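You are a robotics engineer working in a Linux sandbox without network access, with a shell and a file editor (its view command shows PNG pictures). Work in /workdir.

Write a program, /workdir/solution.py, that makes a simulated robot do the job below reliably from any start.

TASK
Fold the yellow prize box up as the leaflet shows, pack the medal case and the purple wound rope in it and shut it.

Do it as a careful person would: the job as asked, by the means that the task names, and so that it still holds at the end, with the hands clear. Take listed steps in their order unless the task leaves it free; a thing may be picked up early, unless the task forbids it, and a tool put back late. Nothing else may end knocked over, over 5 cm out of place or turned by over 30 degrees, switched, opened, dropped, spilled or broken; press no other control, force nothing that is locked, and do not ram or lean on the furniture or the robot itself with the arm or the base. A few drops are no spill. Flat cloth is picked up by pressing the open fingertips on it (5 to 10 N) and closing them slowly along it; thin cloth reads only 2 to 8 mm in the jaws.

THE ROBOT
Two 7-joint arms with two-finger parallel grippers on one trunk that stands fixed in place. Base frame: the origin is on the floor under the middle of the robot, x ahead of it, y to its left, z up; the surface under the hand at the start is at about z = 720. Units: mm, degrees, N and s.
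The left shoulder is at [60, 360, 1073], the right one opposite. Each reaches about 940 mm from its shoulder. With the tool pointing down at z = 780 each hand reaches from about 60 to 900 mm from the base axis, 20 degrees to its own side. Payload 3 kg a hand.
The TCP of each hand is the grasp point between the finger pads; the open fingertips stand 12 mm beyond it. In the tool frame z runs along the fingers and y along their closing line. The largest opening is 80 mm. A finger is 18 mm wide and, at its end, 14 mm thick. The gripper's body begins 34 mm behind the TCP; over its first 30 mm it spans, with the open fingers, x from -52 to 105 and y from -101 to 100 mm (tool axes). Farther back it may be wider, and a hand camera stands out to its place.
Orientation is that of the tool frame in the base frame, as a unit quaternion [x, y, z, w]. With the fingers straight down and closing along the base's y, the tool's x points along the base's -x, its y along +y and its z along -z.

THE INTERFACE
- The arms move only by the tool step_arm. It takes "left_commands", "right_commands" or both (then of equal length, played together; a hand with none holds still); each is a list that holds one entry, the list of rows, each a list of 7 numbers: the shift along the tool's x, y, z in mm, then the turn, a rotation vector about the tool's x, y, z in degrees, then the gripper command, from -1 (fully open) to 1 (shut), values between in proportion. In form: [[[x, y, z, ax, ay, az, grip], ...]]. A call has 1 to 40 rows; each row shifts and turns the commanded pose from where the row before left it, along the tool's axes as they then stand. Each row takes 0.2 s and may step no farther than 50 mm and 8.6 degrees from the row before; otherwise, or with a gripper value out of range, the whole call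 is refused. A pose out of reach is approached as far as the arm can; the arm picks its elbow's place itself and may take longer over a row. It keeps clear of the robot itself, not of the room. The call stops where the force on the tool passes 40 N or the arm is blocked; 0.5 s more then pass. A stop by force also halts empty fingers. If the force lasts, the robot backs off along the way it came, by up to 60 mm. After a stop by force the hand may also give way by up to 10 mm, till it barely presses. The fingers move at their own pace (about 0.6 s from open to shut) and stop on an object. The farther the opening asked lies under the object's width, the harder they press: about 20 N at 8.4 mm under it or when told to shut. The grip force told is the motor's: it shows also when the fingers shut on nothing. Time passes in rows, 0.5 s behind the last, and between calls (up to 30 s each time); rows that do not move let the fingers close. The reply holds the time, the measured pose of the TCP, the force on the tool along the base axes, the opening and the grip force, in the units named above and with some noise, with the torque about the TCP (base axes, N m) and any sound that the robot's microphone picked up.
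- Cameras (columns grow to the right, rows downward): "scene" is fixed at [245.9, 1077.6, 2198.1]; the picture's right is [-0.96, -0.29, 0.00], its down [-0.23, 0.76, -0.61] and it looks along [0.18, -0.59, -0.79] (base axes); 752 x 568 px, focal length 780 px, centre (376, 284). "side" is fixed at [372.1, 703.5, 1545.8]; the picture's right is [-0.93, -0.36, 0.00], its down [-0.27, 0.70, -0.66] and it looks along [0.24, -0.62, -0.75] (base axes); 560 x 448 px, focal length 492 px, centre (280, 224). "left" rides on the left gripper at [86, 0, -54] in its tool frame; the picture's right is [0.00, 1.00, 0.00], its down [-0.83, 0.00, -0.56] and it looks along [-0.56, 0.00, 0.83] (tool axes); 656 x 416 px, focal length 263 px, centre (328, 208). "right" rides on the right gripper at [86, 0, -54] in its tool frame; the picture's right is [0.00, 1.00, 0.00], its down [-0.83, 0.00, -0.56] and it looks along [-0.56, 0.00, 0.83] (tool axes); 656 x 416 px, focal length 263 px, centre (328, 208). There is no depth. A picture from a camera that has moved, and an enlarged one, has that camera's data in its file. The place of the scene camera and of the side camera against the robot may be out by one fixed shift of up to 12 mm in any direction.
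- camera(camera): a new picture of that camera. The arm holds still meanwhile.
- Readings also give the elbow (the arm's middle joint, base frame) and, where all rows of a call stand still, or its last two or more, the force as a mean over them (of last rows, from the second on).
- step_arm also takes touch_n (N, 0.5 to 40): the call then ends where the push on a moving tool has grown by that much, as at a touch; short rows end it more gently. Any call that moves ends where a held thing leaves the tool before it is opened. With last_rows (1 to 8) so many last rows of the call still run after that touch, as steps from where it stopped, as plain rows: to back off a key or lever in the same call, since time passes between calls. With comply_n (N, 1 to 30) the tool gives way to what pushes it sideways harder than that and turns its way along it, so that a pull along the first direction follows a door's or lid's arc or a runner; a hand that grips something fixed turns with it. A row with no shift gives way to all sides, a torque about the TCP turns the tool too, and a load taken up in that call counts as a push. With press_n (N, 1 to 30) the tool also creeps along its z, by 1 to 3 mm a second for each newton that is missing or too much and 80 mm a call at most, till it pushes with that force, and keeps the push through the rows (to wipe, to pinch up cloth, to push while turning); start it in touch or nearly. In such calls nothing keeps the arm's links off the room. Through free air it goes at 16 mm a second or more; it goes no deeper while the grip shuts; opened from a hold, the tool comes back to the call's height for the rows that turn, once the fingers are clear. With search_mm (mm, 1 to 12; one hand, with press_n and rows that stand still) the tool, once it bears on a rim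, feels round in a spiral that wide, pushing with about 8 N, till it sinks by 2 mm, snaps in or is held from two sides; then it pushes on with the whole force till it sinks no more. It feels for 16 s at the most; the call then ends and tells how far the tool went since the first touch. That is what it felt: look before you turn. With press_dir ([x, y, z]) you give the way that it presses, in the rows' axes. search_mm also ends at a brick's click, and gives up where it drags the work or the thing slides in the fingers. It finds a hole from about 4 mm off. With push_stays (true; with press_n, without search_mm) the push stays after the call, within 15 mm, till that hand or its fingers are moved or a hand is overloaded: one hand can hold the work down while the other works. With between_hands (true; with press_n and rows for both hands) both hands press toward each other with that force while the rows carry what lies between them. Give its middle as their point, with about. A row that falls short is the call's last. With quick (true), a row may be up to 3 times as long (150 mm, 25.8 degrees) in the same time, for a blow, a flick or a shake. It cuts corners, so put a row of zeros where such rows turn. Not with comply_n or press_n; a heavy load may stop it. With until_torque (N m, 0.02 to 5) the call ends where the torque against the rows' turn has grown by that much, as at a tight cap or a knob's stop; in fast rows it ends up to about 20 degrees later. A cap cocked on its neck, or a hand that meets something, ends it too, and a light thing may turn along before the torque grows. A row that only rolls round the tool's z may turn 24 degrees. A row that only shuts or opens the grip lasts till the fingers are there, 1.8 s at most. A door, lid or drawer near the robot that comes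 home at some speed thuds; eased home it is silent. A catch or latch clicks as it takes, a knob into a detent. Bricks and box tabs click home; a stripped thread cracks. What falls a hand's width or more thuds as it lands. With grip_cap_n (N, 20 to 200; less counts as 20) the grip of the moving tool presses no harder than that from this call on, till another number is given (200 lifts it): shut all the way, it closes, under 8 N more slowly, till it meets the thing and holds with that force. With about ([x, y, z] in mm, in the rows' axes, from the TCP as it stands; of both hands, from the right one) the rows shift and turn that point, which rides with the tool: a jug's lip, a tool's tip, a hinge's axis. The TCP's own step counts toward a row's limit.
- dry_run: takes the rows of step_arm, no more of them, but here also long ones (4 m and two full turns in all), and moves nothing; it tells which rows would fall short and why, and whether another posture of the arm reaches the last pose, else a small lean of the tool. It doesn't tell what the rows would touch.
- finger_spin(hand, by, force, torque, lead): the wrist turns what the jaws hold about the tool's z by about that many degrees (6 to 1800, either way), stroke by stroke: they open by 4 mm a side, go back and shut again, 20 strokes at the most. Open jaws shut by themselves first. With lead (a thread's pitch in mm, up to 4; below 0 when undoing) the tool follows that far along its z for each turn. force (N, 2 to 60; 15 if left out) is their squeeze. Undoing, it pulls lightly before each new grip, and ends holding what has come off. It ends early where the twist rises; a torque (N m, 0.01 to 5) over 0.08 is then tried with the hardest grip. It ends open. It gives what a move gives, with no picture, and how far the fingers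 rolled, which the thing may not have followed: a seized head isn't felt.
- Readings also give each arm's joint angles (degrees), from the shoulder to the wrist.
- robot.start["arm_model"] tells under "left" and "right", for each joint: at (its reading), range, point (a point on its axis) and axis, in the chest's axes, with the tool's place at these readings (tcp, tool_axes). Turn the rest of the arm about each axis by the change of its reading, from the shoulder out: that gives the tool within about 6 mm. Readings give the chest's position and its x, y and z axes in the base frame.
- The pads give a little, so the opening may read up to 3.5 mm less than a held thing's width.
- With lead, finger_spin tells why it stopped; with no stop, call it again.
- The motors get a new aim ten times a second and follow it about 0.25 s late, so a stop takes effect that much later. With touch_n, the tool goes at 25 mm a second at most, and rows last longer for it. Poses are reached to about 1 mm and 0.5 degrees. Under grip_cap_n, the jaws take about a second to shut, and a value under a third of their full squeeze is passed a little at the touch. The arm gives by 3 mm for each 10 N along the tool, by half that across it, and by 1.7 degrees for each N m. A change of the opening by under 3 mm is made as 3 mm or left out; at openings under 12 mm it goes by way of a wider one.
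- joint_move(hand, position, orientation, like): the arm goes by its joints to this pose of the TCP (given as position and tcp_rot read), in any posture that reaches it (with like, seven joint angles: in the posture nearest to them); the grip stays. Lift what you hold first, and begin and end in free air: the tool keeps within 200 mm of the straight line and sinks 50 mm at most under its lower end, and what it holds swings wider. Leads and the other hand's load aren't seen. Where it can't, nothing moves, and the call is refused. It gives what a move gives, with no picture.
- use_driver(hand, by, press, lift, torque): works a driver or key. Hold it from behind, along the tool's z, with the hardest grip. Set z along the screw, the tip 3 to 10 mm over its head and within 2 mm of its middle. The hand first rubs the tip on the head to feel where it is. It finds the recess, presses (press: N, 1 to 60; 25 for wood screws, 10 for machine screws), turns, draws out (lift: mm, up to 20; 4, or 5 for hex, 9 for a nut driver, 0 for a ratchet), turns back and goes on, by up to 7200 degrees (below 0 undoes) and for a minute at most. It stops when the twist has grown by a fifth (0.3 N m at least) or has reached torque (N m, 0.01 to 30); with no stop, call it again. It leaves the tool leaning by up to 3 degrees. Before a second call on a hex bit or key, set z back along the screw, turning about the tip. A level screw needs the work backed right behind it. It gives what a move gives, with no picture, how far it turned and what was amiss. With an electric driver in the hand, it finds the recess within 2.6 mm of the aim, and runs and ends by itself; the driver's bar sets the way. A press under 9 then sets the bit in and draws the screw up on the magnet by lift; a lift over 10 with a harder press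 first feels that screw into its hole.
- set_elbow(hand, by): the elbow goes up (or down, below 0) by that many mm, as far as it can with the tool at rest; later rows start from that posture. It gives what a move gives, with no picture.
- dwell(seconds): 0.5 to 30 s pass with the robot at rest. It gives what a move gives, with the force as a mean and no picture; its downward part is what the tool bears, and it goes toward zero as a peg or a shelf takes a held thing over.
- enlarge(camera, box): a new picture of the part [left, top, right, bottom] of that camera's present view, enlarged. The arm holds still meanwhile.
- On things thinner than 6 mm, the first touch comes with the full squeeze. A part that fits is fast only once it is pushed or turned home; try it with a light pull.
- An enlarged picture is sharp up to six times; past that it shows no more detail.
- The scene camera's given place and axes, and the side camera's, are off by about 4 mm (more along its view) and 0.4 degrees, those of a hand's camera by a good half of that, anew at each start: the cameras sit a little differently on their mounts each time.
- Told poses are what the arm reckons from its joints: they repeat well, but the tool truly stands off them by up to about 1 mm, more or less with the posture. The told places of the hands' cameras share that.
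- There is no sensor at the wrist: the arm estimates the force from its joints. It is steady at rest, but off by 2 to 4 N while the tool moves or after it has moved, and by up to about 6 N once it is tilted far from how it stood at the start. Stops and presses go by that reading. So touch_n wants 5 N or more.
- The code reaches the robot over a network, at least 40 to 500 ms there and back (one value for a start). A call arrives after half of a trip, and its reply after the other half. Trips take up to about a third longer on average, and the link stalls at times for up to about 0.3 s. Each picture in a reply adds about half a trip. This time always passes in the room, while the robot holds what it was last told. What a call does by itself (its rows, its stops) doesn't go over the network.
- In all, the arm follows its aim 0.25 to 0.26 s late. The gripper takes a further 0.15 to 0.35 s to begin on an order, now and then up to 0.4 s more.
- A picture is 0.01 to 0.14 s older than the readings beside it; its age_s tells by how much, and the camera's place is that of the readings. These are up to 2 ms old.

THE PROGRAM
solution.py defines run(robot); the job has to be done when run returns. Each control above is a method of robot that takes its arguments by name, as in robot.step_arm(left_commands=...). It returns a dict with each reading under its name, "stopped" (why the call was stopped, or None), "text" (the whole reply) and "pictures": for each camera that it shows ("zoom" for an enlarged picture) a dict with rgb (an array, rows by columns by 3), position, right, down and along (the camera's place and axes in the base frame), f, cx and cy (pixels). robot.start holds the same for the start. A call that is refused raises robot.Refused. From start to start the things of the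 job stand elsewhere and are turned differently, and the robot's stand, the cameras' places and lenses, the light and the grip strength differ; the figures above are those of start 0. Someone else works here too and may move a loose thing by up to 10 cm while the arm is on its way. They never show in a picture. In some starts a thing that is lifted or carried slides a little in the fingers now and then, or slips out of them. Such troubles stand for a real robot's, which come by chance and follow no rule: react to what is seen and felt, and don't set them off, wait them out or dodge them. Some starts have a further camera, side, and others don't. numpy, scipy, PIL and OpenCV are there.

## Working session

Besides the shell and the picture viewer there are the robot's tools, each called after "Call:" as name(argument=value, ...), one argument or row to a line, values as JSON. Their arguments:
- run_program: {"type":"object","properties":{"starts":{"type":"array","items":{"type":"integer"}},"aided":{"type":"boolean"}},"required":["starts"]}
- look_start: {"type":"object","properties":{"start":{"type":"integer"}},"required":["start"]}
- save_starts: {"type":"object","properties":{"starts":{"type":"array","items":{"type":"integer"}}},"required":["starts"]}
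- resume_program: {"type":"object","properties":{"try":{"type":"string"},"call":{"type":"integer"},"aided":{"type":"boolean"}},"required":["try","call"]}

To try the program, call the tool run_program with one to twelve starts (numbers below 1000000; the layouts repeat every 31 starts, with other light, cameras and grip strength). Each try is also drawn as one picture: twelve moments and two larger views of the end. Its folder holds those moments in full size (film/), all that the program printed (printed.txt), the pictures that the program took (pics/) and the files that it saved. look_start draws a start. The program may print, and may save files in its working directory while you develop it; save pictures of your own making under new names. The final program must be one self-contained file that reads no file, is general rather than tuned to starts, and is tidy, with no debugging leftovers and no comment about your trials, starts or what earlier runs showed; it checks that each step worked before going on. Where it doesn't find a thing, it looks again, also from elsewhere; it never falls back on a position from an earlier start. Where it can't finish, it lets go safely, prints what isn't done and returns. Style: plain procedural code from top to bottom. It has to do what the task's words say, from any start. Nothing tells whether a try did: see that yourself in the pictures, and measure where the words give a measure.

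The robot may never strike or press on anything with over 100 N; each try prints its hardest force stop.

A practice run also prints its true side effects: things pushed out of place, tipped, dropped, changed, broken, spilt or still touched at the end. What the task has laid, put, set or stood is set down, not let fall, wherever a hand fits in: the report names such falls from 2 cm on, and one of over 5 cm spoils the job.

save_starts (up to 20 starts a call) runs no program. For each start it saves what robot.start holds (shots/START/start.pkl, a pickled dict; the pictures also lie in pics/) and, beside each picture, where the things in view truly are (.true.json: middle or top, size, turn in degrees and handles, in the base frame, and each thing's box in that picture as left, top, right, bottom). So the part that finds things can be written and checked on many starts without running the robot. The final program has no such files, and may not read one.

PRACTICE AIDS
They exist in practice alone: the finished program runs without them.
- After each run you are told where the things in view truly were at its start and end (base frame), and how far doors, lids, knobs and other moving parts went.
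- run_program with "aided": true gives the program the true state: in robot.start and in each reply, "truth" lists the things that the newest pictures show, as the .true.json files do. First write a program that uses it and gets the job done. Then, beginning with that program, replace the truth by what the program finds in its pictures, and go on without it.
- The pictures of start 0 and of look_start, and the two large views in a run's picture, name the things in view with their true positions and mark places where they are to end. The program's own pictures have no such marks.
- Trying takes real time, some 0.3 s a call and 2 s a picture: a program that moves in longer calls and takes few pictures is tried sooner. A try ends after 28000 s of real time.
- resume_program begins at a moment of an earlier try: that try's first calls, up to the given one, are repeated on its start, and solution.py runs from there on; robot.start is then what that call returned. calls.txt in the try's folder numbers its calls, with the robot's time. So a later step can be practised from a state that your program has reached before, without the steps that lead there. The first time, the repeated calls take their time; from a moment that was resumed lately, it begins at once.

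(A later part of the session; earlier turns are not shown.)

```bash
cd /workdir; cat dev/lib2.py
```

```text
CEN={'front':(0,-88.7),'back':(0,89.2),'lid':(0,176.5),'tuck':(0,260.2),'base':(0,0)}
for _s,_n in((1,'R'),(-1,'L')):
    CEN.update({'fear'+_n:(_s*124.6,-87.6),'bear'+_n:(_s*124.6,87.7),'outer'+_n:(_s*137,0),'top'+_n:(_s*173.8,0),'inner'+_n:(_s*210.1,0),'wing'+_n:(_s*116.8,176.4)})
def state(cams=('scene','side'),say=True,tag=''):
    old=S.get('A',{}); S['truth']={}
    for c in cams: look(c)
    T=S['truth']; new={TN[k]:v['now'] for k,v in T.items() if k in TN}
    A=S['A']={**old,**new}
    src=[];dst=[]
    if 'yellow prize box' in T: src.append([0,0]);dst.append(T['yellow prize box']['centre'][:2])
    for k,v in T.items():
        if k in TN:
            n=TN[k]; q=n; ok=True
            while q!='base': ok&=q in new; q=PANELS[q][0]
            if ok or all(abs(a)<1 for a in A.values()): src.append(on(n,A,*CEN[n])[:2]);dst.append(v['centre'][:2])
    src=np.array(src,float);dst=np.array(dst,float)
    if len(src)>=4:
        a=src-src.mean(0);b=dst-dst.mean(0)
        yaw=np.degrees(np.arctan2((a[:,0]*b[:,1]-a[:,1]*b[:,0]).sum(),(a*b).sum()))
        S['B']=rz(yaw); S['c']=np.array([*(dst.mean(0)-S['B'][:2,:2]@src.mean(0)),720]); S['yaw']=yaw
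    else: print('few',len(src))
    b=T.get('yellow prize box',{})
    if say: print(f" [{tag}] t={S['r']['time_s']:.0f} box",S['c'][:2],f"{S['yaw']:.1f} tilt",b.get('tilt'),' '.join(f"{k}{'' if k in new else '?'}={v:.0f}" for k,v in sorted(A.items()) if abs(v)>0.5))
    return A
def drag_to(x,y,yaw,f=4):
    for it in range(8):
        state(say=False)
        m0=S['c']+S['B']@[0,30,0]; m1=np.array([x,y,720])+rz(yaw)@[0,30,0]
        d=m1-m0; da=(yaw-S['yaw']+180)%360-180
        if np.linalg.norm(d)<8 and abs(da)<2.5: break
        k=min(1.15,56/max(abs(da),1)); d=d*k; da*=k
        def pose(h,t,z):
            sg=1 if h=='left' else -1; T=rz(da*(t-.5)); R=T@rx(-15*sg)@DOWN
            return (m0+d*t+T@[0,115*sg,z+.6]-12*R[:,2],R,0)
        z=80 if it==0 else 30
        go(**{h:[pose(h,0,z),pose(h,0,25),pose(h,0,10)+(30,)] for h in HANDS},quiet=True)
        S['lax']=1
        go(left=(None,),right=(None,),press_n=f,hold=8,quiet=True)
        way={h:[(m0+d*t+rz(da*t)@(S[h][0]-m0),rz(da*t)@S[h][1]) for t in np.linspace(0,1,7)[1:]] for h in HANDS}
        go(**way,v=35,w=15,press_n=f,quiet=True)
        go(**{h:(S[h][0]+[0,0,25],) for h in HANDS},quiet=True)
        S['lax']=0
def press(h,x,y,O,g=80,f=15,z=None):
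    G(h,([P(x,y,z,O,g)] if z else [])+[P(x,y,22,O,g),P(x,y,7,O,g)+(30,)],quiet=True)
    G(h,(None,),press_n=f,push_stays=True,hold=7,press_dir=list(map(float,S[h][1].T@[0,0,-1.])),quiet=True)
def peel(h,hinge,u,L,O,top=40,f=8,z=40):
    hinge=np.array(hinge,float);u=np.array(u,float)
    at=lambda r,zz:P(*(hinge+u*(r+14.3)),zz,O,0)
    G(h,[at(L+6,z),at(L+6,20),at(L+6,6)+(30,)],quiet=True)
    G(h,at(L+6,-6),touch_n=5,quiet=True)
    z0=tip(h)[2]+0.3
    G(h,[at(L+6,z0),at(L+1,z0)],v=15,quiet=True)
    pd=list(map(float,S[h][1].T@S['B']@[*-u,0]))
    G(h,(None,),hold=6,press_n=f,press_dir=pd)
    r0=(tip(h)[:2]-hinge)@u-14.3
    way=[at(r0+L*(cosd(a)-1),z0+L*sind(a)) for a in (2,4,7,10,15,20,25,30,35,40,45,50,55,60) if a<=top]
    G(h,way,v=30,press_n=f,press_dir=pd)
    state(tag='lifted')
    G(h,(None,),hold=8,quiet=True)
    G(h,at(L+10,z0+L*sind(top)-3),quiet=True)
def held(name,A,pt,O,g):
    R,t=place(name,A); return P(*(R@np.array(pt,float)+t),R@O,g)
def lean(O,u,a): return Rot.from_rotvec(np.radians(a)*np.array([-u[1],u[0],0.])).as_matrix()@O
def padpeel(h,hinge,u,L,O,top=40,f=8,z=40,g=80,t=3):
    """the far finger's pad lifts the flap's edge"""
    hinge=np.array(hinge,float);u=np.array(u,float); O=lean(O,u,t)
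    at=lambda r,zz:P(*(hinge+u*(r-g/2)),zz+g/2*sind(t),O,g)
    G(h,[at(L+5,z),at(L+5,20),at(L+5,7)+(30,)],quiet=True)
    G(h,at(L+5,-4),touch_n=5,quiet=True)
    z0=tip(h)[2]-g/2*sind(t)+0.2
    G(h,[at(L+5,z0),at(L+1,z0)],v=15,quiet=True)
    pd=list(map(float,S[h][1].T@S['B']@[*-u,0]))
    G(h,(None,),hold=6,press_n=f,press_dir=pd)
    r0=(tip(h)[:2]-hinge)@u+g/2
    print('edge at',r0-L,'z0',z0)
    way=[at(r0+L*(cosd(a)-1),z0+L*sind(a)) for a in (2,4,7,10,15,20,25,30,35,40,45,50,55,60,65,70) if a<=top]
    G(h,way,v=30,press_n=f,press_dir=pd)
    state(tag='lifted')
    G(h,(None,),hold=5,quiet=True)
    G(h,at(L+6,z0+L*sind(top)-3),quiet=True,v=60)
def spin(O,a): return rz(a)@O
TIPV=np.array([(x,y,z) for y in(-13,13) for x,z in((-9,-2),(9,-2),(-7,0),(7,0))])
def arcpose(hinge,u,L,O,a,over):
    """the shut fingers stand against a flap that is turned up by a; they reach over its edge by over"""
    u3=np.array([*u,0.]);V=TIPV@O.T
    n=u3*sind(a)-np.array([0,0,cosd(a)]); d=u3*cosd(a)+[0,0,sind(a)]; H=np.array([*hinge,1.4])
    down=O[:,2]; face=np.cross(np.cross(down,u3),down); face/=np.linalg.norm(face)
    if down@n>0:
        t=H+d*L+1.4*n*(a>45)+down*over-face*(V@face).min()
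    else:
        k=V@n; w=np.exp(-(k-k.min())/1.5); v=w@V/w.sum(); v=v+n*(k.min()-v@n)
        t=H+d*(L-over)+1.4*n-u3*(v@u3)-[0,0,v[2]]
    return t
def peel(h,hinge,u,L,O,holder,f=8,top=50,z=60,tilt=12,leave=True):
    hinge=np.array(hinge,float);u=np.array(u,float);u3=np.array([*u,0])
    at=lambda r,zz:P(*(hinge+u*(r+13)),zz,O,0)
    G(h,[at(L+5,z),at(L+5,20),at(L+5,3)+(30,)],quiet=True)
    G(h,at(L+5,-4)+(6,),touch_n=5,quiet=True)
    z0=tip(h)[2]
    pd=list(map(float,S[h][1].T@S['B']@[*-u,0]))
    G(h,[at(L+5,z0+.5)],v=15,quiet=True)
    holder()
    G(h,[at(L+2,z0+.5)],v=15,quiet=True)
    G(h,(None,),hold=7,press_n=f,press_dir=pd,quiet=True)
    r0=(tip(h)[:2]-hinge)@u-13; print('touch',round(z0,1),'edge',round(r0-L,1),'z',round(tip(h)[2],1))
    if r0-L<-7: raise Short
    def way(a):
        Q=lean(O,u,np.interp(L*sind(a),[2,14],[0,tilt]))
        t=arcpose(hinge,u,L,Q,a,1.4)+u3*(r0-L)+[0,0,z0+.5]
        return P(*t,Q,0)
    G(h,[way(a) for a in (2,4,7,10,14,18,22,26,30,35,40,45,50,55) if a<=top],v=35,press_n=f,press_dir=pd,hold=2,quiet=True)
    print('off',S['B'].T@(S[h][0]-way(top)[0]))
    if S.get('dbg'): show();state(('scene',),tag='lifted')
    p=S[h][0]+S['B']@u3*(L*(1-cosd(top))+8)
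    if leave: G(h,[(p,),(p+[0,0,25],)],v=60,quiet=True)
def fold(h,hinge,u,L,Of,a0=12,final=160,wait=25,over=15,back=80):
    hinge=np.array(hinge,float);u=np.array(u,float);dbg=S.get('dbg');u3=np.array([*u,0])
    way=lambda a: P(*arcpose(hinge,u,L,Of(a),a,min(over,L*sind(min(a,90))-5)),Of(a),0)
    if a0<30:
        p,R,_=way(a0); p=p+S['B']@u3*8
        G(h,[(p+[0,0,40],R,0),(p+[0,0,12],R,0),(p,R,0,30)],quiet=True)
    for b0,b1 in (((a0,90),(95,125),(130,final)) if dbg else ((a0,final),)):
        if b0>final: break
        G(h,[way(a) for a in [*np.arange(b0,min(b1,final),5),min(b1,final)]],v=50,hold=2,quiet=True)
        if dbg: show();state(('scene',),tag=b1)
    G(h,(None,),hold=wait,quiet=True)
    G(h,[way(a) for a in np.arange(final,back-1,-5)],v=50,quiet=True)
    p=S[h][0]+S['B']@u3*8
    G(h,[(p,),(p+[0,0,40],)],quiet=True)
def W(x,y,z,yaw,g=None): return (np.array([x,y,z],float),rz(yaw)@DOWN,g)
def lowest(O,g):
    """how far the lowest corner of the fingertips lies under their middle"""
    return -min((O@[x,y,0])[2] for x in(-8,8) for y in(-g/2-13,g/2+13))
def hold(h,x,y,O,g=80,f=14,z=None,top=2.8):
    c=top+lowest(O,g)
    G(h,([P(x,y,z,O,g)] if z else [])+[P(x,y,c+18,O,g),P(x,y,c+3,O,g)+(30,),P(x,y,c-f/3.5,O,g)+(6,)],hold=2,quiet=True)
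    print('hold',tip(h),S['r'][h+'_force'])
def peel(h,hinge,u,L,O,holder,f=8,top=45,z=60,tilt=20,dz=.3,leave=True):
    hinge=np.array(hinge,float);u=np.array(u,float);u3=np.array([*u,0])
    at=lambda r,zz:P(*(hinge+u*(r+13)),zz,O,0)
    G(h,[at(L+5,z),at(L+5,20),at(L+5,3)+(30,)],quiet=True)
    G(h,at(L+5,-4)+(6,),touch_n=5,quiet=True)
    z0=tip(h)[2]
    pd=list(map(float,S[h][1].T@S['B']@[*-u,0]))
    G(h,[at(L+5,z0+dz)],v=15,quiet=True)
    holder()
    for k in range(4):
        G(h,[at(L+2,z0+dz)],v=15,quiet=True)
        G(h,(None,),hold=6,press_n=f,press_dir=pd,quiet=True)
        r0=(tip(h)[:2]-hinge)@u-13; print(' touch',round(z0,1),'edge',round(r0-L,1),'z',round(tip(h)[2],1),end=' ')
        if r0-L<-9: raise Short
        def way(a):
            Q=lean(O,u,np.interp(L*sind(a),[3,22],[0,tilt]))
            t=arcpose(hinge,u,L,Q,a,1.4)+u3*(r0-L)+[0,0,z0+dz]
            return P(*t,Q,0)
        G(h,[way(a) for a in (2,4,7,10,14,18,22,26,30,35,40,45,50,55) if a<=top],v=35,press_n=f,press_dir=pd,hold=2,quiet=True)
        off=(S['B'].T@(S[h][0]-way(top)[0]))@-u3
        print('off',round(off,1))
        if S.get('dbg'): state(('scene',),tag='lifted')
        p=S[h][0]+S['B']@u3*(L*(1-cosd(top))+8+max(off,0))
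        if off<6: break
        G(h,[(p,),at(L+5,20),at(L+5,3)+(30,),at(L+5,z0+dz)+(6,)],v=60,quiet=True)
        if S.get('dbg'): state(('scene',),tag='slipped')
    if leave: G(h,[(p,),(p+[0,0,25],)],v=60,quiet=True)
def fold(h,hinge,u,L,Of,a0=12,final=156,wait=25,over=10,back=80,shrink=.25):
    hinge=np.array(hinge,float);u=np.array(u,float);dbg=S.get('dbg');u3=np.array([*u,0])
    way=lambda a: P(*arcpose(hinge,u,L,Of(a),a,min(over+shrink*max(0,a-112),L*sind(min(a,90))-5)),Of(a),0)
    a0=min(a0,max(a0-8,15))
    p,R,_=way(a0); p=p+S['B']@u3*8
    G(h,[(p+[0,0,40]+S['B']@u3*8,R,0),(p+[0,0,12],R,0),(p,R,0,30)],quiet=True)
    for b0,b1 in (((a0,125),(130,140),(145,final)) if dbg else ((a0,final),)):
        if b0>final: break
        G(h,[way(a) for a in [*np.arange(b0,min(b1,final),5),min(b1,final)]],v=50,hold=2,quiet=True)
        if dbg: show();state(('scene',),tag=b1)
    G(h,(None,),hold=wait,quiet=True)
    way=lambda a: P(*arcpose(hinge,u,L,Of(a),a,over+shrink*max(0,final-112)),Of(a),0)
    G(h,[way(a) for a in np.arange(final,back-1,-5)],v=50,quiet=True)
    p=S[h][0]+S['B']@u3*15
    G(h,[(p,),(p+[0,0,40],)],quiet=True)
def bail(h,u):
    S['lax']=1
    o='left' if h=='right' else 'right'
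    sync(h);sync(o)
    p=S[h][0]+S['B']@[*u,0]*40
    G(h,[(p,),(p+[0,0,60],)],quiet=True,v=60); up(o,40,quiet=True); S['lax']=0
def backear(s):
    OL=ori(-180,0,14); n='bear'+'RL'[s<0]; O=ori(0,0,-4)
    go(left=[P(-25*s,155,110,OL,80),P(-25*s,155,40,OL,80)],right=[P(170*s,80,110,O,0),P(170*s,80,60,O,0)],quiet=True)
    for k in range(4):
        a=S['A'][n]
        if a>82: break
        try:
            if a<14:
                peel('right',(100*s,82),(s,0),50,ori(0),lambda:hold('left',-25*s,155,OL,80,17),top=50,tilt=10)
            else:
                hold('left',-25*s,155,OL,80,17)
                fold('right',(100*s,82),(s,0),50,lambda a:ori(0),a0=a,final=160,over=8,shrink=.15)
        except Short: bail('right',(s,0))
        up('left',20,quiet=True)
        state(tag='round')
    go(left=(S['left'][0]+[0,0,70],),right=(S['right'][0]*[1,1,0]+[0,0,840],),quiet=True)
def backear(s):
    OL=ori(-180,0,14); n='bear'+'RL'[s<0]; O=ori(0,0,-4); S['moving']=[n]
    G('left',P(-25*s,215,60,OL,80),quiet=True)
    G('right',[P(170*s,80,110,O,0),P(170*s,80,60,O,0)],quiet=True)
    for k in range(4):
        a=S['A'][n]
        if a>82: break
        holder=lambda:hold('left',-25*s,165,OL,80,17)
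        try:
            if a<14:
                peel('right',(100*s,82),(s,0),50,ori(0),holder,top=50,tilt=10)
            else:
                holder()
                fold('right',(100*s,82),(s,0),50,lambda a:ori(0),a0=a,final=156,over=8,shrink=.15)
        except Short: bail('right',(s,0))
        up('left',20,quiet=True)
        state(tag='round')
    S['moving']=[]
    go(left=P(0,215,60,OL,80),right=(S['right'][0]*[1,1,0]+[0,0,840],),quiet=True)
def frontear(s,gap_=12):
    """the back finger of the half open hand sweeps the ear in, then the jaws squeeze it on to the wall"""
    OL=ori(-180,0,14); n='fear'+'RL'[s<0]; O=ori(90); S['moving']=[n]; z=42
    A=S['A']; Yw=on('front',A,0,-55.5-50)[1]
    def at(a,r,g,zz=z):
        c=np.array([100+r*cosd(a)+11*sind(a),Yw+r*sind(a)-10*cosd(a)])
        return P(s*c[0],c[1]-7-g/2,zz,O,g)
    hold('left',0,165,OL,80,17)
    G('right',[at(-40,34,50,110),at(-40,34,50)],quiet=True)
    G('right',[at(a,34,46) for a in range(-30,121,10)],v=50,quiet=True); show(); state(tag='swept')
    Xs=s*(100-18)
    G('right',[P(Xs,Yw-1.4-2+19,z,O,38)],v=30,quiet=True)
    for g in (30,22,gap_):
        G('right',[P(Xs,Yw-1.4+g/2,z,O,g)],v=30,hold=1,quiet=True); show(['right']); state(('scene',),tag=g)
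    G('right',(None,),hold=20,quiet=True)
    G('right',[P(Xs,Yw-3+g/2,z,O,g) for g in (20,30,40,50,60,70)]+[P(Xs,Yw-3+35,100,O,70)],v=40,quiet=True)
    up('left',20,quiet=True); S['moving']=[]
    state(tag='done')
def pair(s): return ('right','left') if s>0 else ('left','right')
def mo(s,yaw=0,lx=0,ly=0): return ori(s*yaw,s*lx,ly)
def park(h,z=900):
    sg=1 if h=='left' else -1; p=S[h][0]
    return [(np.array([p[0],p[1],max(p[2],850)]),),W(430,270*sg,z,-0*sg)]
def carry(x,y,yaw):
    """pinch the front wall and slide the blank"""
    h='right'; S['moving']=['front']; O=ori(90); Yw=on('front',S['A'],0,-55.5-50)[1]
    G(h,[P(30,Yw,110,O,30),P(30,Yw,45,O,30)],quiet=True)
    G(h,P(30,Yw,45,O,0),hold=4,quiet=True)
    p,R=S[h]; c=S['c']; da=yaw-S['yaw']; S['check']=0
    G(h,[(c+(np.array([x,y,720])-c)*t+rz(da*t)@(p-c)+[0,0,1.5],rz(da*t)@R) for t in np.linspace(0,1,7)],v=90,w=35,quiet=True)
    G(h,(S[h][0]-[0,0,1.5],None,30),hold=3,quiet=True); up(h,70,quiet=True); S['check']=1; S['moving']=[]
    state(tag='carried')
def backear(s):
    h,o=pair(s); OL=mo(s,-90,-14); n='bear'+'RL'[s<0]; O=ori(0); S['moving']=[n]
    go(**{o:[P(-110*s,100,110,OL,40),P(-50*s,100,70,OL,40)],h:[P(170*s,80,110,O,0),P(170*s,80,70,O,0)]},quiet=True)
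    for k in range(4):
        a=S['A'][n]
        if a>82: break
        holder=lambda:hold(o,-55*s,100,OL,40,15)
        try:
            if a<14:
                peel(h,(100*s,84),(s,0),50,O,holder,top=50,tilt=10,f=7)
            else:
                holder()
                fold(h,(100*s,84),(s,0),50,lambda a:mo(s,0,np.interp(a,[90,150],[0,12])),a0=a,final=158,over=8,shrink=.15)
        except Short: bail(h,(s,0))
        up(o,20,quiet=True)
        state(tag='round')
    S['moving']=[]
    go(**{o:P(-110*s,100,110,OL,40),h:P(170*s,80,110,O,0)},quiet=True)
def frontear(s,gap_=12):
    """the back finger of the half open hand sweeps the ear in, then the jaws squeeze it on to the wall"""
    h,o=pair(s); OL=mo(s,-90,-14); n='fear'+'RL'[s<0]; O=mo(s,90); S['moving']=[n]; z=42
    A=S['A']; Yw=on('front',A,0,-55.5-50)[1]
    def at(a,r,g,zz=z):
        c=np.array([100+r*cosd(a)+11*sind(a),Yw+r*sind(a)-10*cosd(a)])
        return P(s*c[0],c[1]-7-g/2,zz,O,g)
    go(**{o:[P(-100*s,80,110,OL,60),P(-45*s,80,80,OL,60)],h:[at(-40,34,50,110),at(-40,34,50,90)]},quiet=True)
    hold(o,-45*s,80,OL,60,15)
    G(h,[at(-40,34,50)]+[at(a,34,46) for a in range(-30,121,10)],v=50,quiet=True); show(); state(tag='swept')
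    Xs=s*(100-18)
    G(h,[P(Xs,Yw-1.4-2+19,z,O,38)],v=30,quiet=True)
    for g in (30,22,gap_):
        G(h,[P(Xs,Yw-1.4+g/2,z,O,g)],v=30,hold=1,quiet=True); state(('scene',),tag=g)
    show()
    G(h,(None,),hold=20,quiet=True)
    G(h,[P(Xs,Yw-3+g/2,z,O,g) for g in (20,30,40,50,60,70)]+[P(Xs,Yw-3+35,100,O,70)],v=40,quiet=True)
    up(o,70,quiet=True); S['moving']=[]
    state(tag='done')
def frontear(s,final=158):
    h,o=pair(s); n='fear'+'RL'[s<0]; S['moving']=[n,'front']; z=42; tilt=4
    OL=mo(s,-90,-15,-tilt); O=mo(s,90,10)
    Yw=on('front',S['A'],0,-55.5-50)[1]; Y1=-55.5-(z-1.4)*sind(tilt)
    def at(a,zz=z):
        k=1.4+9*abs(sind(a))+13*abs(cosd(a))
        return P(s*(100+32*cosd(a)+k*sind(a)),Y1+32*sind(a)-k*cosd(a),zz,O,0)
    go(**{o:[P(-60*s,Yw,110,OL,40),P(-12*s,Yw,100,OL,40),P(-5*s,Yw,z+2,OL,40)],h:[at(-50,110),at(-50,100),at(-50,90)]},quiet=True)
    G(o,P(-5*s,Y1,z+2,OL,0),v=20,hold=6,quiet=True,grip_cap_n=25)
    state(tag='pinched')
    G(h,[at(-50)]+[at(a) for a in range(-40,91,10)],v=50,quiet=True); show(); state(tag='swept')
    G(h,[at(a) for a in [*range(100,final,10),final]],v=50,hold=2,quiet=True); show(); state(tag='final')
    G(h,(None,),hold=18,quiet=True)
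    G(h,[at(a) for a in range(150,69,-10)]+[at(70,100)],v=60,quiet=True)
    state(tag='sprung')
    G(o,(None,None,30),hold=3,quiet=True); state(('scene',),tag='let go')
    G(o,[P(-20*s,Y1-4,100,OL,30)],quiet=True)
    go(**{o:P(-140*s,Y1,110,OL,40),h:at(0,110)},quiet=True); S['moving']=[]
    state(tag='done')
def wallpinch(o,s,X=30,z=44,cap=30):
    tilt=4; OL=mo(s,-90,-15,-tilt)
    Yw=on('front',S['A'],0,-55.5-50)[1]; Y1=-55.5-(z-3.4)*sind(tilt)
    G(o,[P(-(X+10)*s,Yw,110,OL,40),P(-X*s,Yw,z,OL,40)],quiet=True)
    G(o,P(-X*s,Y1,z,OL,0),v=20,hold=6,quiet=True,grip_cap_n=cap)
    print('pinch',S['r'][o+'_gripper_width'])
    if S['r'][o+'_gripper_width']<2: raise Short
    return Y1
def letgo(o,g=50,dz=60):
    G(o,(None,None,g),hold=3,quiet=True); up(o,dz,quiet=True)
def frontear(s,final=158):
    h,o=pair(s); n='fear'+'RL'[s<0]; S['moving']=[n,'front']; z=42; O=mo(s,90,10)
    Y1=-58.3
    def at(a,zz=z):
        k=1.4+9*abs(sind(a))+13*abs(cosd(a))
        return P(s*(100+32*cosd(a)+k*sind(a)),Y1+32*sind(a)-k*cosd(a),zz,O,0)
    go(**{o:P(-60*s,-58,110,mo(s,-90,-15),40),h:at(-50,110)},quiet=True)
    wallpinch(o,s)
    G(h,[at(-50)]+[at(a) for a in [*range(-40,final,10),final]],v=50,hold=20,quiet=True); show(); state(tag='final')
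    G(h,[at(a) for a in range(150,69,-10)]+[at(70,100)],v=60,quiet=True)
    letgo(o); S['moving']=[]
    state(tag='done')
def dd(a): return np.array([cosd(a),sind(a)])
def fingerpose(s,t,lam,g,Y=-5): return P(s*t[0],Y,t[1],ori(0,s*lam),g)
def edgepose(s,a,lam,g,over,dr=0,Y=-5):
    """the side flap's edge lies on the back of the near finger"""
    E=np.array([103.2,1.4])+(137.3+dr)*dd(a)
    return fingerpose(s,E-over*dd(90-lam)+(g/2+13.5)*dd(-lam),lam,g,Y)
def tippose(s,a,phi,r,lam,g,Y=-5):
    C=np.array([103.2,1.4])+67.1*dd(a)+6.8*dd(a+phi/2)+r*dd(a+phi)+8.9*dd(a+phi-90)
    return fingerpose(s,C-6*dd(90-lam)+(g/2+6.5)*dd(-lam),lam,g,Y)
def sidepeel(s,top=70):
    h,o=pair(s); n='RL'[s<0]; S['moving']=['front','outer'+n,'top'+n,'inner'+n]
    O=ori(0);L=137.3
    at=lambda r,zz:P(s*(103.2+r+13),0,zz,O,0)
    go(**{o:P(-60*s,-58,110,mo(s,-90,-15),40),h:at(L+5,60)},quiet=True)
    G(h,[at(L+5,20),at(L+5,3)+(30,)],quiet=True)
    G(h,at(L+5,-4)+(6,),touch_n=5,quiet=True)
    z0=tip(h)[2]+.3; G(h,[at(L+5,z0)],v=15,quiet=True); wallpinch(o,s)
    pd=list(map(float,S[h][1].T@S['B']@[-s,0,0]))
    G(h,at(L+1,z0),v=15,quiet=True)
    G(h,(None,),hold=6,press_n=6,press_dir=pd,quiet=True)
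    r0=s*tip(h)[0]-103.2-13
    G(h,at(r0-.5,z0+12),v=35,press_n=5,press_dir=pd,quiet=True)
    dr=s*tip(h)[0]-103.2-13.5-L*cosd(5)
    print('edge',r0-L,dr)
    way=lambda a:edgepose(s,a,np.interp(a,[5,16],[0,25]),0,1.4,dr-np.interp(a,[5,15,40],[.7,2,4]),Y=0)
    for b in ((7,9,11,13,16),(20,25,30),(35,40,45,50),(55,60,65,70)):
        G(h,[way(a) for a in b],v=50,quiet=True); state(tag=b[-1])
    p=S[h][0]+S['B']@[s*60,0,-15]
    G(h,[way(60),way(50),(p,)],v=50,quiet=True); letgo(o)
    state(tag='peeled'); S['moving']=[]
def roll(s,g=50):
    h,o=pair(s); n='RL'[s<0]; S['moving']=['outer'+n,'top'+n,'inner'+n]
    a0=25
    G(h,[edgepose(s,a0+20,25,g,18,35),edgepose(s,a0,25,g,18,15)],quiet=True)
    G(h,[edgepose(s,a,25,g,18) for a in range(a0,66,5)]+[tippose(s,a,0,55,25,g) for a in range(70,91,5)],v=60,quiet=True); state(tag='up')
    for b in ((10,20,30,40,50),(60,70,80,90)):
        G(h,[tippose(s,90,f,np.interp(f,[0,90],[55,42]),np.interp(f,[30,90],[25,0]),g) for f in b],v=50,quiet=True); show(); state(tag=b[-1])
    X=s*tip(h)[0]
    for z in (50,26):
        G(h,fingerpose(s,(X+(76-z)*.12,z),0,g),v=40,quiet=True); show(); state(tag=z)
    for g in (40,30,20,14):
        G(h,fingerpose(s,(107-g/2,26),0,None),v=30,quiet=True)
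        G(h,(None,None,g),hold=2,quiet=True); show(); state(tag=g)
    r=G(h,fingerpose(s,(99.8,26),0,0),hold=5,grip_cap_n=200); print([l for l in r['text'].split(chr(10)) if 'heard' in l or 'sound' in l or 'click' in l]); state(tag='shut')
def sidelift(s,top=62,lift=48):
    h,o=pair(s); n='RL'[s<0]; S['moving']=['front','outer'+n,'top'+n,'inner'+n]
    way=lambda a,dr=0:edgepose(s,a,30,0,9,dr,Y=-5)
    go(**{o:P(-60*s,-58,110,mo(s,-90,-15),40),h:edgepose(s,25,30,0,9,50)},quiet=True)
    wallpinch(o,s)
    p=S[o][0]
    go(**{o:(p+[0,0,lift],),h:way(9,25)},v=50,quiet=True); state(tag='raised'); print({k:v['centre'] for k,v in S['truth'].items() if 'inner' in k})
    G(h,way(11,2.5),v=30,quiet=True)
    go(**{o:[(p+[0,0,30],),(p,)],h:[way(11,2.5),way(11,0)]},v=30,quiet=True); state(tag='lowered')
    for b in ((15,20,25),(30,35,40,45),(50,55,60,top)):
        G(h,[way(a,np.interp(a,[11,30],[0,.5])) for a in b],v=50,quiet=True); state(tag=b[-1])
    G(h,[way(a) for a in (55,45,35,25)]+[way(20,15)],v=60,quiet=True); letgo(o)
    state(tag='peeled'); S['moving']=[]
    if S['A']['outer'+n]<15: raise Short
def peek(h,Q,mm):
    pic=look(h)['pictures'][h]; Pw=S['c']+S['B']@Q
    u,v=proj(pic,Pw); s=pic['f']*mm/np.linalg.norm(Pw-pic['position'])
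    try: S['robot'].enlarge(camera=h,box=[int(max(0,u-s*1.5)),int(max(0,v-s)),int(min(656,u+s*1.5)),int(min(416,v+s))])
    except Exception as e: print('no zoom',e)
def earpose(b,g,s=-1,ear=None,Y=95,z=34,l0=64):
    """the hand that holds a back ear while the back wall stands at b"""
    ear=93 if ear is None else ear
    R,t=place('bear'+'RL'[s<0],{'back':b,'bear'+'RL'[s<0]:ear})
    R0,_=place('bear'+'RL'[s<0],{'back':0,'bear'+'RL'[s<0]:90})
    return P(*(R@[s*(100+z-1.4),Y,1.4]+t),R@R0.T@ori(0,0,l0),g)
def backwall(top=91):
    h='left'; S['moving']=['back','lid','tuck','bearL','bearR','wingL','wingR']
    p,R,_=earpose(0,30,ear=90)
    go(left=[P(-110,0,150,ori(0),30),(p+[0,0,60],R,30),(p,R,30)],right=P(260,-5,150,ori(0,20),50),quiet=True)
    G(h,(None,None,0),hold=5,quiet=True,grip_cap_n=200); show([h]); print(S['r']['left_grasp_force'])
    for b in ((5,10,15,20,25,30),(35,40,45,50,55,60),(65,70,75,80,85,88)):
        G(h,[earpose(a,0,ear=90) for a in b],quiet=True); show([h]); state(tag=b[-1])
def roll(s,g=50):
    h,o=pair(s); n='RL'[s<0]; S['moving']=['outer'+n,'top'+n,'inner'+n]
    a0=25
    G(h,[edgepose(s,a0+20,25,g,18,35),edgepose(s,a0,25,g,18,15)],quiet=True)
    G(h,[edgepose(s,a,25,g,18) for a in range(a0,66,5)]+[tippose(s,a,0,55,25,g) for a in range(70,91,5)],v=60,quiet=True); state(tag='up')
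    G(h,[tippose(s,90,f,np.interp(f,[0,90],[55,42]),np.interp(f,[30,90],[25,0]),g) for f in range(10,91,10)],v=50,quiet=True); show(); state(tag='level')
    G(h,fingerpose(s,(92,28),0,g),v=40,quiet=True); state(tag='down')
    for g in (38,26,16):
        G(h,fingerpose(s,(107.8-g/2,28),0,None),v=30,quiet=True)
        G(h,(None,None,g),hold=2,quiet=True)
    show(); state(tag=g)
    G(h,(None,None,0),hold=6,grip_cap_n=20); state(tag='shut'); print(S['r'][h+'_grasp_force'])
    G(h,(None,),hold=8,press_n=28); state(tag='pressed')
def roll(s,g=50):
    h,o=pair(s); n='RL'[s<0]; S['moving']=['outer'+n,'top'+n,'inner'+n]
    a0=23; B,c=S['B'],S['c']
    def st(t):
        state(tag=t); S['B'],S['c']=B,c
    G(h,[edgepose(s,38,25,g,18,50),edgepose(s,a0,25,g,18,22)],quiet=True)
    G(h,[edgepose(s,a,25,g,18) for a in range(25,66,5)]+[tippose(s,a,0,55,25,g) for a in range(70,91,5)],v=60,quiet=True)
    G(h,[tippose(s,90,f,np.interp(f,[0,90],[55,42]),np.interp(f,[30,90],[25,20]),g) for f in range(10,91,10)],v=50,quiet=True); show(); st('level')
    G(h,fingerpose(s,(90,28),20,g),v=40,quiet=True); st('down')
    for g,lam in ((38,17),(26,14),(16,11)):
        G(h,fingerpose(s,(107-g/2*cosd(lam),28),lam,None),v=30,quiet=True)
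        G(h,(None,None,g),hold=2,quiet=True)
    show(); st(g)
def seat(s):
    h,o=pair(s)
    G(h,fingerpose(s,(99,27),0,None),v=30,quiet=True); state(tag='upright')
    G(h,(None,None,0),hold=6,grip_cap_n=20); state(tag='shut'); print(S['r'][h+'_grasp_force'])
    G(h,(None,),hold=8,press_n=28); state(tag='pressed')
    G(h,(None,None,30),hold=3,quiet=True); up(h,6,quiet=True); state(tag='open')
def elbow(h,by=300):
    r=S['robot'].set_elbow(hand=h,by=by); S['r']=r; note(r)
    print('elbow',h,r[h+'_elbow'],r[h+'_joint angles'],'moved',meas(h)[0]-S[h][0],r['stopped'])
def joints(h): print('  q',h,S['r'][h+'_joint angles'],S['r'][h+'_elbow'])
def backwall(s):
    h,o=pair(s); S['moving']=['back','lid','tuck','bearL','bearR','wingL','wingR']
    p,R,_=earpose(0,30,s=s,ear=90)
    go(**{h:[P(110*s,0,150,ori(0),30),(p+[0,0,60],R,30),(p,R,30)],o:P(-260*s,-5,150,ori(0,-20*s),50)},quiet=True)
    G(h,(None,None,0),hold=5,quiet=True,grip_cap_n=200); joints(h)
    for b in ((5,10,15,20,25,30,35,40,45,50,55,60),(65,70,75,80,85,88)):
        G(h,[earpose(a,0,s=s,ear=90) for a in b],quiet=True); joints(h)
    B,c=S['B'],S['c']; state(tag='backwall'); S['B'],S['c']=B,c
def st(t):
    B,c=S['B'],S['c']; state(tag=t); S['B'],S['c']=B,c
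def roll(s,g=50):
    h,o=pair(s); n='RL'[s<0]; S['moving']=['outer'+n,'top'+n,'inner'+n]
    G(h,[edgepose(s,38,25,g,18,50),edgepose(s,23,25,g,18,22)],quiet=True)
    G(h,[edgepose(s,a,25,g,18) for a in range(25,66,5)]+[tippose(s,a,0,55,25,g) for a in range(70,91,5)],v=60,quiet=True)
    G(h,[tippose(s,90,f,np.interp(f,[0,90],[55,42]),np.interp(f,[30,90],[25,20]),g) for f in range(10,91,10)],v=50,quiet=True); st('level')
    G(h,fingerpose(s,(90,28),20,g),v=40,quiet=True); st('down')
def seat(s):
    h,o=pair(s)
    G(h,fingerpose(s,(90,29),-12,None),v=30,w=20,quiet=True); st('leant')
    G(h,fingerpose(s,(103,29),-12,0),hold=5,v=15,grip_cap_n=200); st('shut'); print(S['r'][h+'_grasp_force'])
    G(h,fingerpose(s,(100,28),0,None),v=30,w=15); st('upright')
    G(h,(None,),hold=5,grip_cap_n=20); print(S['r'][h+'_grasp_force'])
    G(h,(None,),hold=8,press_n=28); st('pressed')
    G(h,(None,None,30),hold=3,quiet=True); up(h,6,quiet=True); state(tag='open')
def wst(t,s):
    h=pair(s)[0]; n='RL'[s<0]
    B,c=S['B'],S['c']; state(say=False); S['B'],S['c']=B,c; A=S['A']; o,p,i=[A[k+n] for k in('outer','top','inner')]
    q=np.array([103.2,1.4])+67.1*dd(o)+6.8*dd(o+p)+65.8*dd(o+p+i)
    print(t,o,p,i,A.get('back'),np.round(q,2).tolist(),'tip',tip(h),'F',S['B'].T@S['r'][h+'_force'],S['r'][h+'_gripper_width'],S['r'][h+'_grasp_force'])
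def tuckin(s):
    h,o=pair(s)
    G(h,fingerpose(s,(90,29),-12,None),v=30,w=20,quiet=True)
    G(h,fingerpose(s,(103,29),-12,0),hold=5,v=15,grip_cap_n=200,quiet=True); wst('shut',s)
def latch(s):
    h,o=pair(s)
    for g in (9.7,9.3,10):
        G(h,fingerpose(s,(100,28),0,g),v=30,w=15,hold=3,quiet=True,grip_cap_n=20); wst('upright',s)
        G(h,fingerpose(s,(100,23),0,g),v=15,quiet=True); 
        r=G(h,(None,),hold=10,press_n=30,quiet=True); wst('pressed',s)
        G(h,fingerpose(s,(100,28),0,g),v=30,quiet=True)
        if 'click' in r['text']: break
        G(h,(None,None,0),hold=4,quiet=True)
    else: raise Short
def latch(s):
    h,o=pair(s)
    for g in (9.7,9.3,10):
        G(h,fingerpose(s,(100,28),0,None),v=30,w=15,quiet=True,grip_cap_n=20)
        S['lax']=1
        G(h,(None,None,g),hold=3,quiet=True); wst('upright',s)
        G(h,fingerpose(s,(100,23),0,g),v=15,quiet=True); 
        r=G(h,(None,),hold=10,press_n=30,quiet=True); wst('pressed',s)
        G(h,fingerpose(s,(100,27),0,g),v=30,quiet=True)
        S['lax']=0
        if 'click' in r['text']: break
        G(h,(None,None,0),hold=4,quiet=True)
    else: raise Short
def jm(h,pose,like=(-2,36,25,125,-35,26,52)):
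    p,R,_=pose
    r=S['robot'].joint_move(hand=h,position=list(map(float,p)),orientation=list(map(float,Rot.from_matrix(R).as_quat())),like=list(like)); S['r']=r; S[h]=(p,R); joints(h)
    if np.linalg.norm(meas(h)[0]-p)>3: print(r['text'])
    sync(h)
def side(s,psi=0,l=90): return rx(psi)@ori(-90*s,s*l)
def topdown(o,t,f=18):
    """hand o presses on the top of the side wall at side t"""
    O=side(t,0,86)
    G(o,[P(t*98,0,84,O,70)],quiet=True)
    G(o,P(t*98,0,70,O,70)+(8,),touch_n=5,quiet=True); print('top',tip(o))
    G(o,(S[o][0]-[0,0,(f-6)*.17],),v=6,hold=2)
def wing(s,gap_=8):
    h,o=pair(s); n='wing'+'RL'[s<0]; S['moving']=[n]; O=side(s); z=130; g=80
    def at(b,r=35,dy=0):
        k=1.4+7*abs(cosd(b))
        return P(s*(92+r*cosd(b)+k*sind(b)),55.5-r*sind(b)+k*cosd(b)+7+g/2+dy,z,O,g)
    G(h,[at(0,80,10),at(0,35,10)],quiet=True)
    G(h,[at(b) for b in range(0,91,10)],v=60,quiet=True); st('90')
    G(h,[at(b) for b in range(100,141,10)],v=60,quiet=True); st('140'); show()
    X=s*tip(h)[0]; Yf=tip(h)[1]-g/2
    G(h,[P(s*X,57-gg/2+(gg-(57-Yf))*(gg>57-Yf),z,O,gg) for gg in (70,60,50,40,30,22,15,gap_)],v=40,hold=15,quiet=True); st('squeezed'); show()
    G(h,[P(s*X,57-gg/2,z,O,gg) for gg in (20,40,60,80)]+[P(s*130,17,z,O,80)],v=50,quiet=True); st('free')
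    S['moving']=[]
def topdown(o,t,f=25,Y=-6):
    """hand o presses on the top of the side wall at side t"""
    O=side(t,0,86)
    G(o,[P(t*97,Y,84,O,70),P(t*97,Y,80,O,70)+(15,)],quiet=True)
    G(o,(None,),press_n=f,push_stays=True,hold=8,press_dir=list(map(float,S[o][1].T@[0,0,-1.])))
def yz(a): return np.array([-sind(a),cosd(a)])
def sp(s,X,p,psi,g): return P(s*X,p[0],p[1],side(s,psi),g)
HINGE=np.array([55.5,68.4])
def tuckfold(s,top=86,d=42,rest=45):
    h,o=pair(s); S['moving']=['tuck']; H=HINGE+[0,107.7]
    at=lambda t,g,X=66:sp(s,X,H+d*yz(t),t,g)
    G(h,[at(0,30,130),at(0,30)],quiet=True)
    G(h,(None,None,0),hold=5,grip_cap_n=30); 
    G(h,[at(t,0) for t in [*range(0,top,10),top]],hold=10,quiet=True); st('tuck'); show()
    G(h,[at(t,0) for t in [*range(top,rest,-10),rest]],quiet=True)
    G(h,(None,None,24),hold=3,quiet=True)
    G(h,at(rest,24,120),quiet=True); st('free')
def vpose(s,al,t,a=42,b=42,out=0,X=64,dg=0):
    H=HINGE+107.7*yz(al)
    A=H-a*yz(al)+1.4*yz(al-90); B=H+b*yz(al+t)+1.4*yz(al+t-90)
    u=B-A; g=np.linalg.norm(u); psi=np.degrees(np.arctan2(-u[0],u[1]))-90; psi=(psi+180)%360-180
    return sp(s,X,(A+B)/2+(9+out)*yz(psi),psi,min(80,g+dg))
def lidpose(s,al,psi,g,a=42,X=64):
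    A=HINGE+(107.7-a)*yz(al)+1.4*yz(al-90)
    return sp(s,X,A+g/2*yz(psi+90)+9*yz(psi),psi,g)
```

```bash
cd /workdir; for n in 13 24 27 29 31 32 33 34 35 36; do echo "#--- e$n"; cat dev/e$n.py; done; cat dev/chk.py
```

```text
#--- e13
def bail(h,u):
    S['lax']=1
    o='left' if h=='right' else 'right'
    sync(h);sync(o)
    p=S[h][0]+S['B']@[*u,0]*40
    G(h,[(p,),(p+[0,0,60],)],quiet=True,v=60); up(o,40,quiet=True); S['lax']=0
def front():
    OL=ori(-180,0,12)
    go(left=[P(-20,150,100,ori(-135),80),P(-5,60,80,OL,80),P(-5,5,40,OL,80)],right=[P(40,-150,100,ori(45),0),P(45,-145,80,ori(90),0),P(45,-145,60,ori(90),0)],quiet=True)
    for k in range(6):
        a=S['A']['front']
        if a>84: break
        try:
            if a<12:
                peel('right',(42,-55.5),(0,-1),66.8,ori(90),lambda:hold('left',-5,8,OL,80,21))
                up('left',20,quiet=True)
            else:
                hold('left',-5,38,OL,80,21)
                fold('right',(42,-55.5),(0,-1),66.8,lambda a:ori(0,0,-30),a0=a)
                up('left',100,quiet=True)
        except Short: bail('right',(0,-1))
        state(tag='round')
def job(robot):
    S['dbg']=1
    state()
    front()
#--- e24
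def job(robot):
    state(); S['A'].update(front=86); S['rightg']=0
    up('right',100,quiet=True)
    sidelift(-1)
    up('left',100,quiet=True)
    backwall()
#--- e27
def job(robot):
    state(); S['A'].update(front=86,bearR=93,fearR=90,outerR=23); S['leftg']=0
    backwall(1)
    roll(-1); joints('left'); joints('right')
    S['moving']=['bearR','back','lid','tuck','wingR']
    G('right',(None,None,30),hold=3); state(tag='R open')
    p,R,=S['right']
    G('right',[(p-R[:,2]*60,),P(200,-5,160,ori(0),50)],quiet=True); state(tag='R away')
    seat(-1)
    G('left',(None,None,0),hold=5,grip_cap_n=20)
    roll(1); joints('left'); joints('right')
    G('left',(None,None,30),hold=3,quiet=True); G('left',[P(-100,-5,90,ori(0),30),P(-200,-5,130,ori(0),30)],quiet=True)
    seat(1)
    up('right',70); state(tag='up')
#--- e29
def job(robot):
    state(); S['A'].update(front=86,bearL=90,bearR=89,fearL=90,fearR=90,outerR=22); S['leftg']=0
    S['moving']=['outerL','topL','innerL','bearL','fearL']; S['check']=0
    up('left',2); G('left',(S['left'][0]+[95,0,0],),v=80); 
    G('left',(None,None,30),hold=3,quiet=True); up('left',70,quiet=True); state(tag='moved'); S['check']=1
    jm('left',P(-100,-5,110,ori(0))); jm('right',P(250,-5,150,ori(0)))
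    G('left',P(-100,-5,32,ori(0),30)); G('left',(None,None,0),hold=4,grip_cap_n=30); joints('left')
    roll(1); joints('left'); joints('right')
    G('right',fingerpose(1,(90,28),18,36),v=30,hold=2,quiet=True)
    G('left',(None,None,30),hold=3,quiet=True); G('left',[P(-100,-5,90,ori(0),30),P(-200,-5,130,ori(0),30)],quiet=True)
    tuckin(1); latch(1)
    G('right',(None,None,30),hold=3,quiet=True); up('right',70,quiet=True); state(tag='up')
#--- e31
def job(robot):
    state()
    G('left',P(-130,-6,84,side(-1,0,86),70),quiet=True)
    topdown('left',-1)
    wing(1); joints('left'); joints('right')
    zoom('scene',S['c']+[0,0,100],200)
#--- e32
def job(robot):
    state(); S['leftg']=70; S['rightg']=80
    G('left',[P(-97,-6,90,side(-1,0,86)),P(-180,-6,100,side(-1,0,86)),P(-180,20,130,side(-1),80)],quiet=True)
    G('right',P(130,-6,90,side(1,0,86),70),quiet=True)
    state()
    topdown('right',1)
    wing(-1)
    tuckfold(-1); joints('left')
    zoom('scene',S['c']+[0,0,100],200)
#--- e33
def job(robot):
    state(); S['leftg']=80; S['rightg']=70; s=-1; h='left'
    S['A'].update(back=90,front=90); S['moving']=['lid','tuck','wingL','wingR']
    V=lambda *a,**k:vpose(s,*a,b=34,**k)
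    G(h,V(1,43),v=30)
    G(h,[V(*x) for x in zip(np.linspace(3,21,10),np.linspace(50,113,10))],v=15,w=10,hold=3); st('squeezed')
    G(h,[V(x,113) for x in range(25,66,5)],v=40,w=20,hold=1); st(65)
    p,R,g=V(65,113); psi=np.degrees(np.arctan2(-(S['B'].T@R)[1,0],(S['B'].T@R)[2,0])); print(psi,g)
    G(h,[lidpose(s,65+k,psi-k*3,g+k*6) for k in (1,2,3,4,5)],v=15,hold=3); st('opened')
    G(h,[lidpose(s,a,0,80) for a in (72,75,80)],v=30); st(80)
    G(h,[lidpose(s,a,0,80) for a in (85,88)],v=20,hold=5); st(88)
    up(h,60); st('free')
    zoom('scene',S['c']+[0,0,100],200)
#--- e34
def job(robot):
    state(); S['leftg']=80; S['rightg']=70; s=-1; h='left'; S['check']=0
    G('right',[P(97,-6,92,side(1,0,86)),P(200,-6,110,side(1,0,86))],quiet=True); sync('right'); state(tag='holder off')
    O=ori(0,-15)
    G(h,[P(-60,-45,140,ori(90,-45),0),P(0,-40,110,ori(90,-15),0),P(0,-40,82,ori(90,-15),0)],quiet=True); sync(h)
    G(h,P(0,-40,60,ori(90,-15),0)+(8,),touch_n=9,hold=0); state(tag='pressed')
    G(h,(None,),hold=15); state(tag='held')
    G(h,[P(0,-40,110,ori(90,-15),0),P(-200,-40,200,ori(90,-15),0)],quiet=True); state(tag='free')
    for k in range(2):
        robot.dwell(seconds=30); state(tag='wait')
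    zoom('scene',S['c']+[0,0,50],130)
#--- e35
def near(a,lo): return (a-lo)%180+lo
def job(robot):
    state(); S['rightg']=30; S['A'].update(innerL=90,bearL=90,fearL=90)
    m=S['truth']['medal case']; r=S['truth']['purple wound rope']; print(m,r)
    c=m['centre']; a=near(m['yaw']+90,-100)
    go(left=P(-250,-20,150,ori(0),80),right=[P(100,-20,130,ori(0),80),W(c[0],c[1],820,a,80)],quiet=True); sync('right')
    pic=look('right')
    G('right',W(c[0],c[1],738,a,70)); G('right',(None,None,0),hold=5,grip_cap_n=200)
    G('right',[W(c[0],c[1],830,a),P(0,-8,98,ori(0)),P(0,-8,30,ori(0))],quiet=True)
    G('right',P(0,-8,5,ori(0))+(10,),touch_n=6); state(tag='low'); print(S['truth'].get('medal case'))
    G('right',(None,None,70),hold=4); G('right',[P(0,-8,100,ori(0)),P(250,-20,150,ori(0))],quiet=True); state(); print(S['truth'].get('medal case'))
    c=np.array(r['centre'])+rz(r['yaw'])@[0,-5,0]; a=near(r['yaw'],-95)
    G('left',[W(c[0],c[1],850,a,80),W(c[0],c[1],772,a,80)]); sync('left')
    G('left',W(c[0],c[1],745,a,80)+(8,),touch_n=5); print(meas('left')[0])
    G('left',(S['left'][0]+[0,0,1],),v=10)
    G('left',(None,None,0),hold=6,grip_cap_n=200); print(S['r']['left_grasp_force'])
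    up('left',20,v=40); state(); print(S['truth'].get('purple wound rope')); peek('left',S['B'].T@(S['left'][0]-S['c']),70)
    G('left',[W(c[0],c[1],850,a),P(0,-8,118,ori(0)),P(0,-8,56,ori(0))]); state(); print(S['truth'].get('purple wound rope'))
    G('left',P(0,-8,30,ori(0))+(10,),touch_n=6)
    G('left',(None,None,80),hold=4); G('left',[P(0,-8,100,ori(0)),P(0,-40,160,ori(0))],quiet=True); look('left'); state(); print(S['truth'].get('purple wound rope'))
#--- e36
def job(robot):
    S['check']=0; state(say=False)
    def find(n,h):
        look(h); return S['truth'][n]
    def rep(t,h):
        r=find('purple wound rope',h); p,R=meas(h); print(t,S['r'][h+'_gripper_width'],R.T@(r['centre']-p),r['tilt'],r['foot_top_z'])
    S['lax']=1
    for sd in (1,-1):
        r=S['truth']['purple wound rope']; c=r['centre']; a=(r['yaw']+90-90*sd+160)%360-160
        if not -130<a<170: continue
        G('left',W(c[0],c[1],850,a,80),quiet=True); r=find('purple wound rope','left')
        c=np.array(r['centre'])+rz(r['yaw'])@[0,-5,0]; u=rz(a)[:,0]
        at=lambda d,z,g=None:W(*(c-u*d)[:2],z,a,g)
        G('left',[at(44,800,80),at(44,737,80),at(29,737,80)+(20,)],quiet=True); rep('pushed','left')
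        G('left',(None,None,0),hold=6,grip_cap_n=200,quiet=True); rep('rope','left')
        for k in range(3):
            G('left',[at(29,830),W(480,150,830,0)],quiet=True); rep('mid','left')
            G('left',[at(29,830)],quiet=True); rep('back','left')
        G('left',at(29,745),quiet=True);G('left',at(29,730),touch_n=6,quiet=True);G('left',(None,None,80),hold=4,quiet=True); up('left',100,quiet=True); rep('down','left')
import cv2
def samples(poly,s=3.):
    poly=np.array(poly,float);lo,hi=poly.min(0),poly.max(0)
    g=np.array([(x,y) for x in np.arange(lo[0],hi[0],s*2) for y in np.arange(lo[1],hi[1],s*2)])
    g=[p for p in g if cv2.pointPolygonTest(poly.astype('f4'),(float(p[0]),float(p[1])),False)>0]
    for a,b in zip(poly,np.roll(poly,-1,0)):
        n=int(np.linalg.norm(b-a)/s)+1; g+=[a+(b-a)*i/n for i in range(n)]
    return np.c_[np.array(g),np.full(len(g),1.4)]
SAM={n:samples(p[3]) for n,p in PANELS.items()}
def cloud(A,names=None):
    out=[];lab=[]
    for n in names or PANELS:
        R,t=place(n,A); out.append(SAM[n]@R.T+t); lab+=[n]*len(SAM[n])
    return np.vstack(out),np.array(lab)
from scipy.spatial import ConvexHull
def box(xs,ys,zs): return np.array([(x,y,z) for x in xs for y in ys for z in zs],float)
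def cyl(r,z0,z1): return np.array([(r*cosd(a),r*sind(a),z) for a in range(0,360,30) for z in(z0,z1)])
_c={}
def parts(g):
    if g in _c: return _c[g]
    Pp={}
    for s,n in((1,'+'),(-1,'-')):
        y=lambda *v:[s*(g/2+a) for a in v]
        Pp['pad'+n]=np.vstack([box((-9,9),y(0,14.5),(-5,9)),box((-6,6),y(0,14.5),(12,))])
        Pp['fing'+n]=np.vstack([box((-9,9),y(8,15),(-5,)),box((-10.5,10.5),y(18,26),(-22,))])
        Pp['carr'+n]=box((-10.5,10.5),y(9,26),(-22,-36))
    Pp['body']=np.vstack([box((-17,17),(-92,92),(-34,)),box((-21,21),(-102,102),(-44,)),box((-24,24),(-102,102),(-65,)),box((-29,29),(-96,96),(-100,)),box((-29,29),(-85,85),(-111,))])
    Pp['block']=box((-53,-30),(-17,17),(-45,-82))
    Pp['cam']=np.array([(x,y,z) for x,z in((96,-46),(111,-68),(91,-82),(76,-60)) for y in(-21,21)],float)
    Pp['brack']=np.array([(x,y,z) for x,z in((84,-68),(91,-82),(28,-95),(28,-86)) for y in(-12,12)],float)
    Pp['link7']=cyl(45,-111,-165)
    Pp['pilot']=box((-38,38),(-92,92),(-115,-150))
    Pp['link6']=cyl(50,-165,-270)
    _c[g]={k:(v,ConvexHull(v).equations) for k,v in Pp.items()}
    return _c[g]

_hp={}
def hpts(g):
    if g not in _hp:
        out=[]
        for k,(v,e) in parts(g).items():
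            for s in ConvexHull(v).simplices:
                for w in [(a,b,4-a-b) for a in range(5) for b in range(5-a)]: out.append(np.array(w)/4@v[s])
        _hp[g]=np.unique(np.round(out,1),axis=0)
    return _hp[g]
def gap(pose,pts,skip=()):
    p,R,g=pose; q=(pts-p)@R; best=(99,'',0)
    idx=np.nonzero(np.linalg.norm(q-[0,0,-110],axis=1)<220)[0]
    if not len(idx): return best
    for k,(v,e) in parts(round(g/4)*4).items():
        if k.rstrip('+-') in skip: continue
        d=(q[idx]@e[:,:3].T+e[:,3]).max(1); i=d.argmin()
        if d[i]<best[0]: best=(d[i],k,idx[i])
    return best
def handgap(a,b):
    x=gap(a,hpts(round(b[2]/4)*4)@b[1].T+b[0]); y=gap(b,hpts(round(a[2]/4)*4)@a[1].T+a[0])
    return min(x[0],y[0]),x[1],y[1]
def check(seq):
    N=len(next(iter(seq.values()))); worst=(99,); wc=(99,)
    if 'A' in S:
        pts,lab=cloud(S['A'],[n for n in PANELS if n not in S.get('moving',())]); pts=pts@S['B'].T+S['c']
    for i in sorted({*range(0,N,2),N-1}):
        cur={h:seq[h][i] if h in seq else (*S[h],S[h+'g']) for h in HANDS}
        d=handgap(cur['left'],cur['right'])
        if d[0]<worst[0]: worst=(*d,i)
        if 'A' in S:
            for h in seq:
                c=gap(cur[h],pts,('pad','fing'))
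                if c[0]<wc[0]: wc=(c[0],h,c[1],lab[c[2]],i)
    if worst[0]<6: print(f'  HANDS {worst[0]:.0f}',*worst[1:],'of',N)
    if wc[0]<4: print(f'  CARD {wc[0]-1.4:.0f}',*wc[1:],'of',N)
    if worst[0]<-3: raise Short
```

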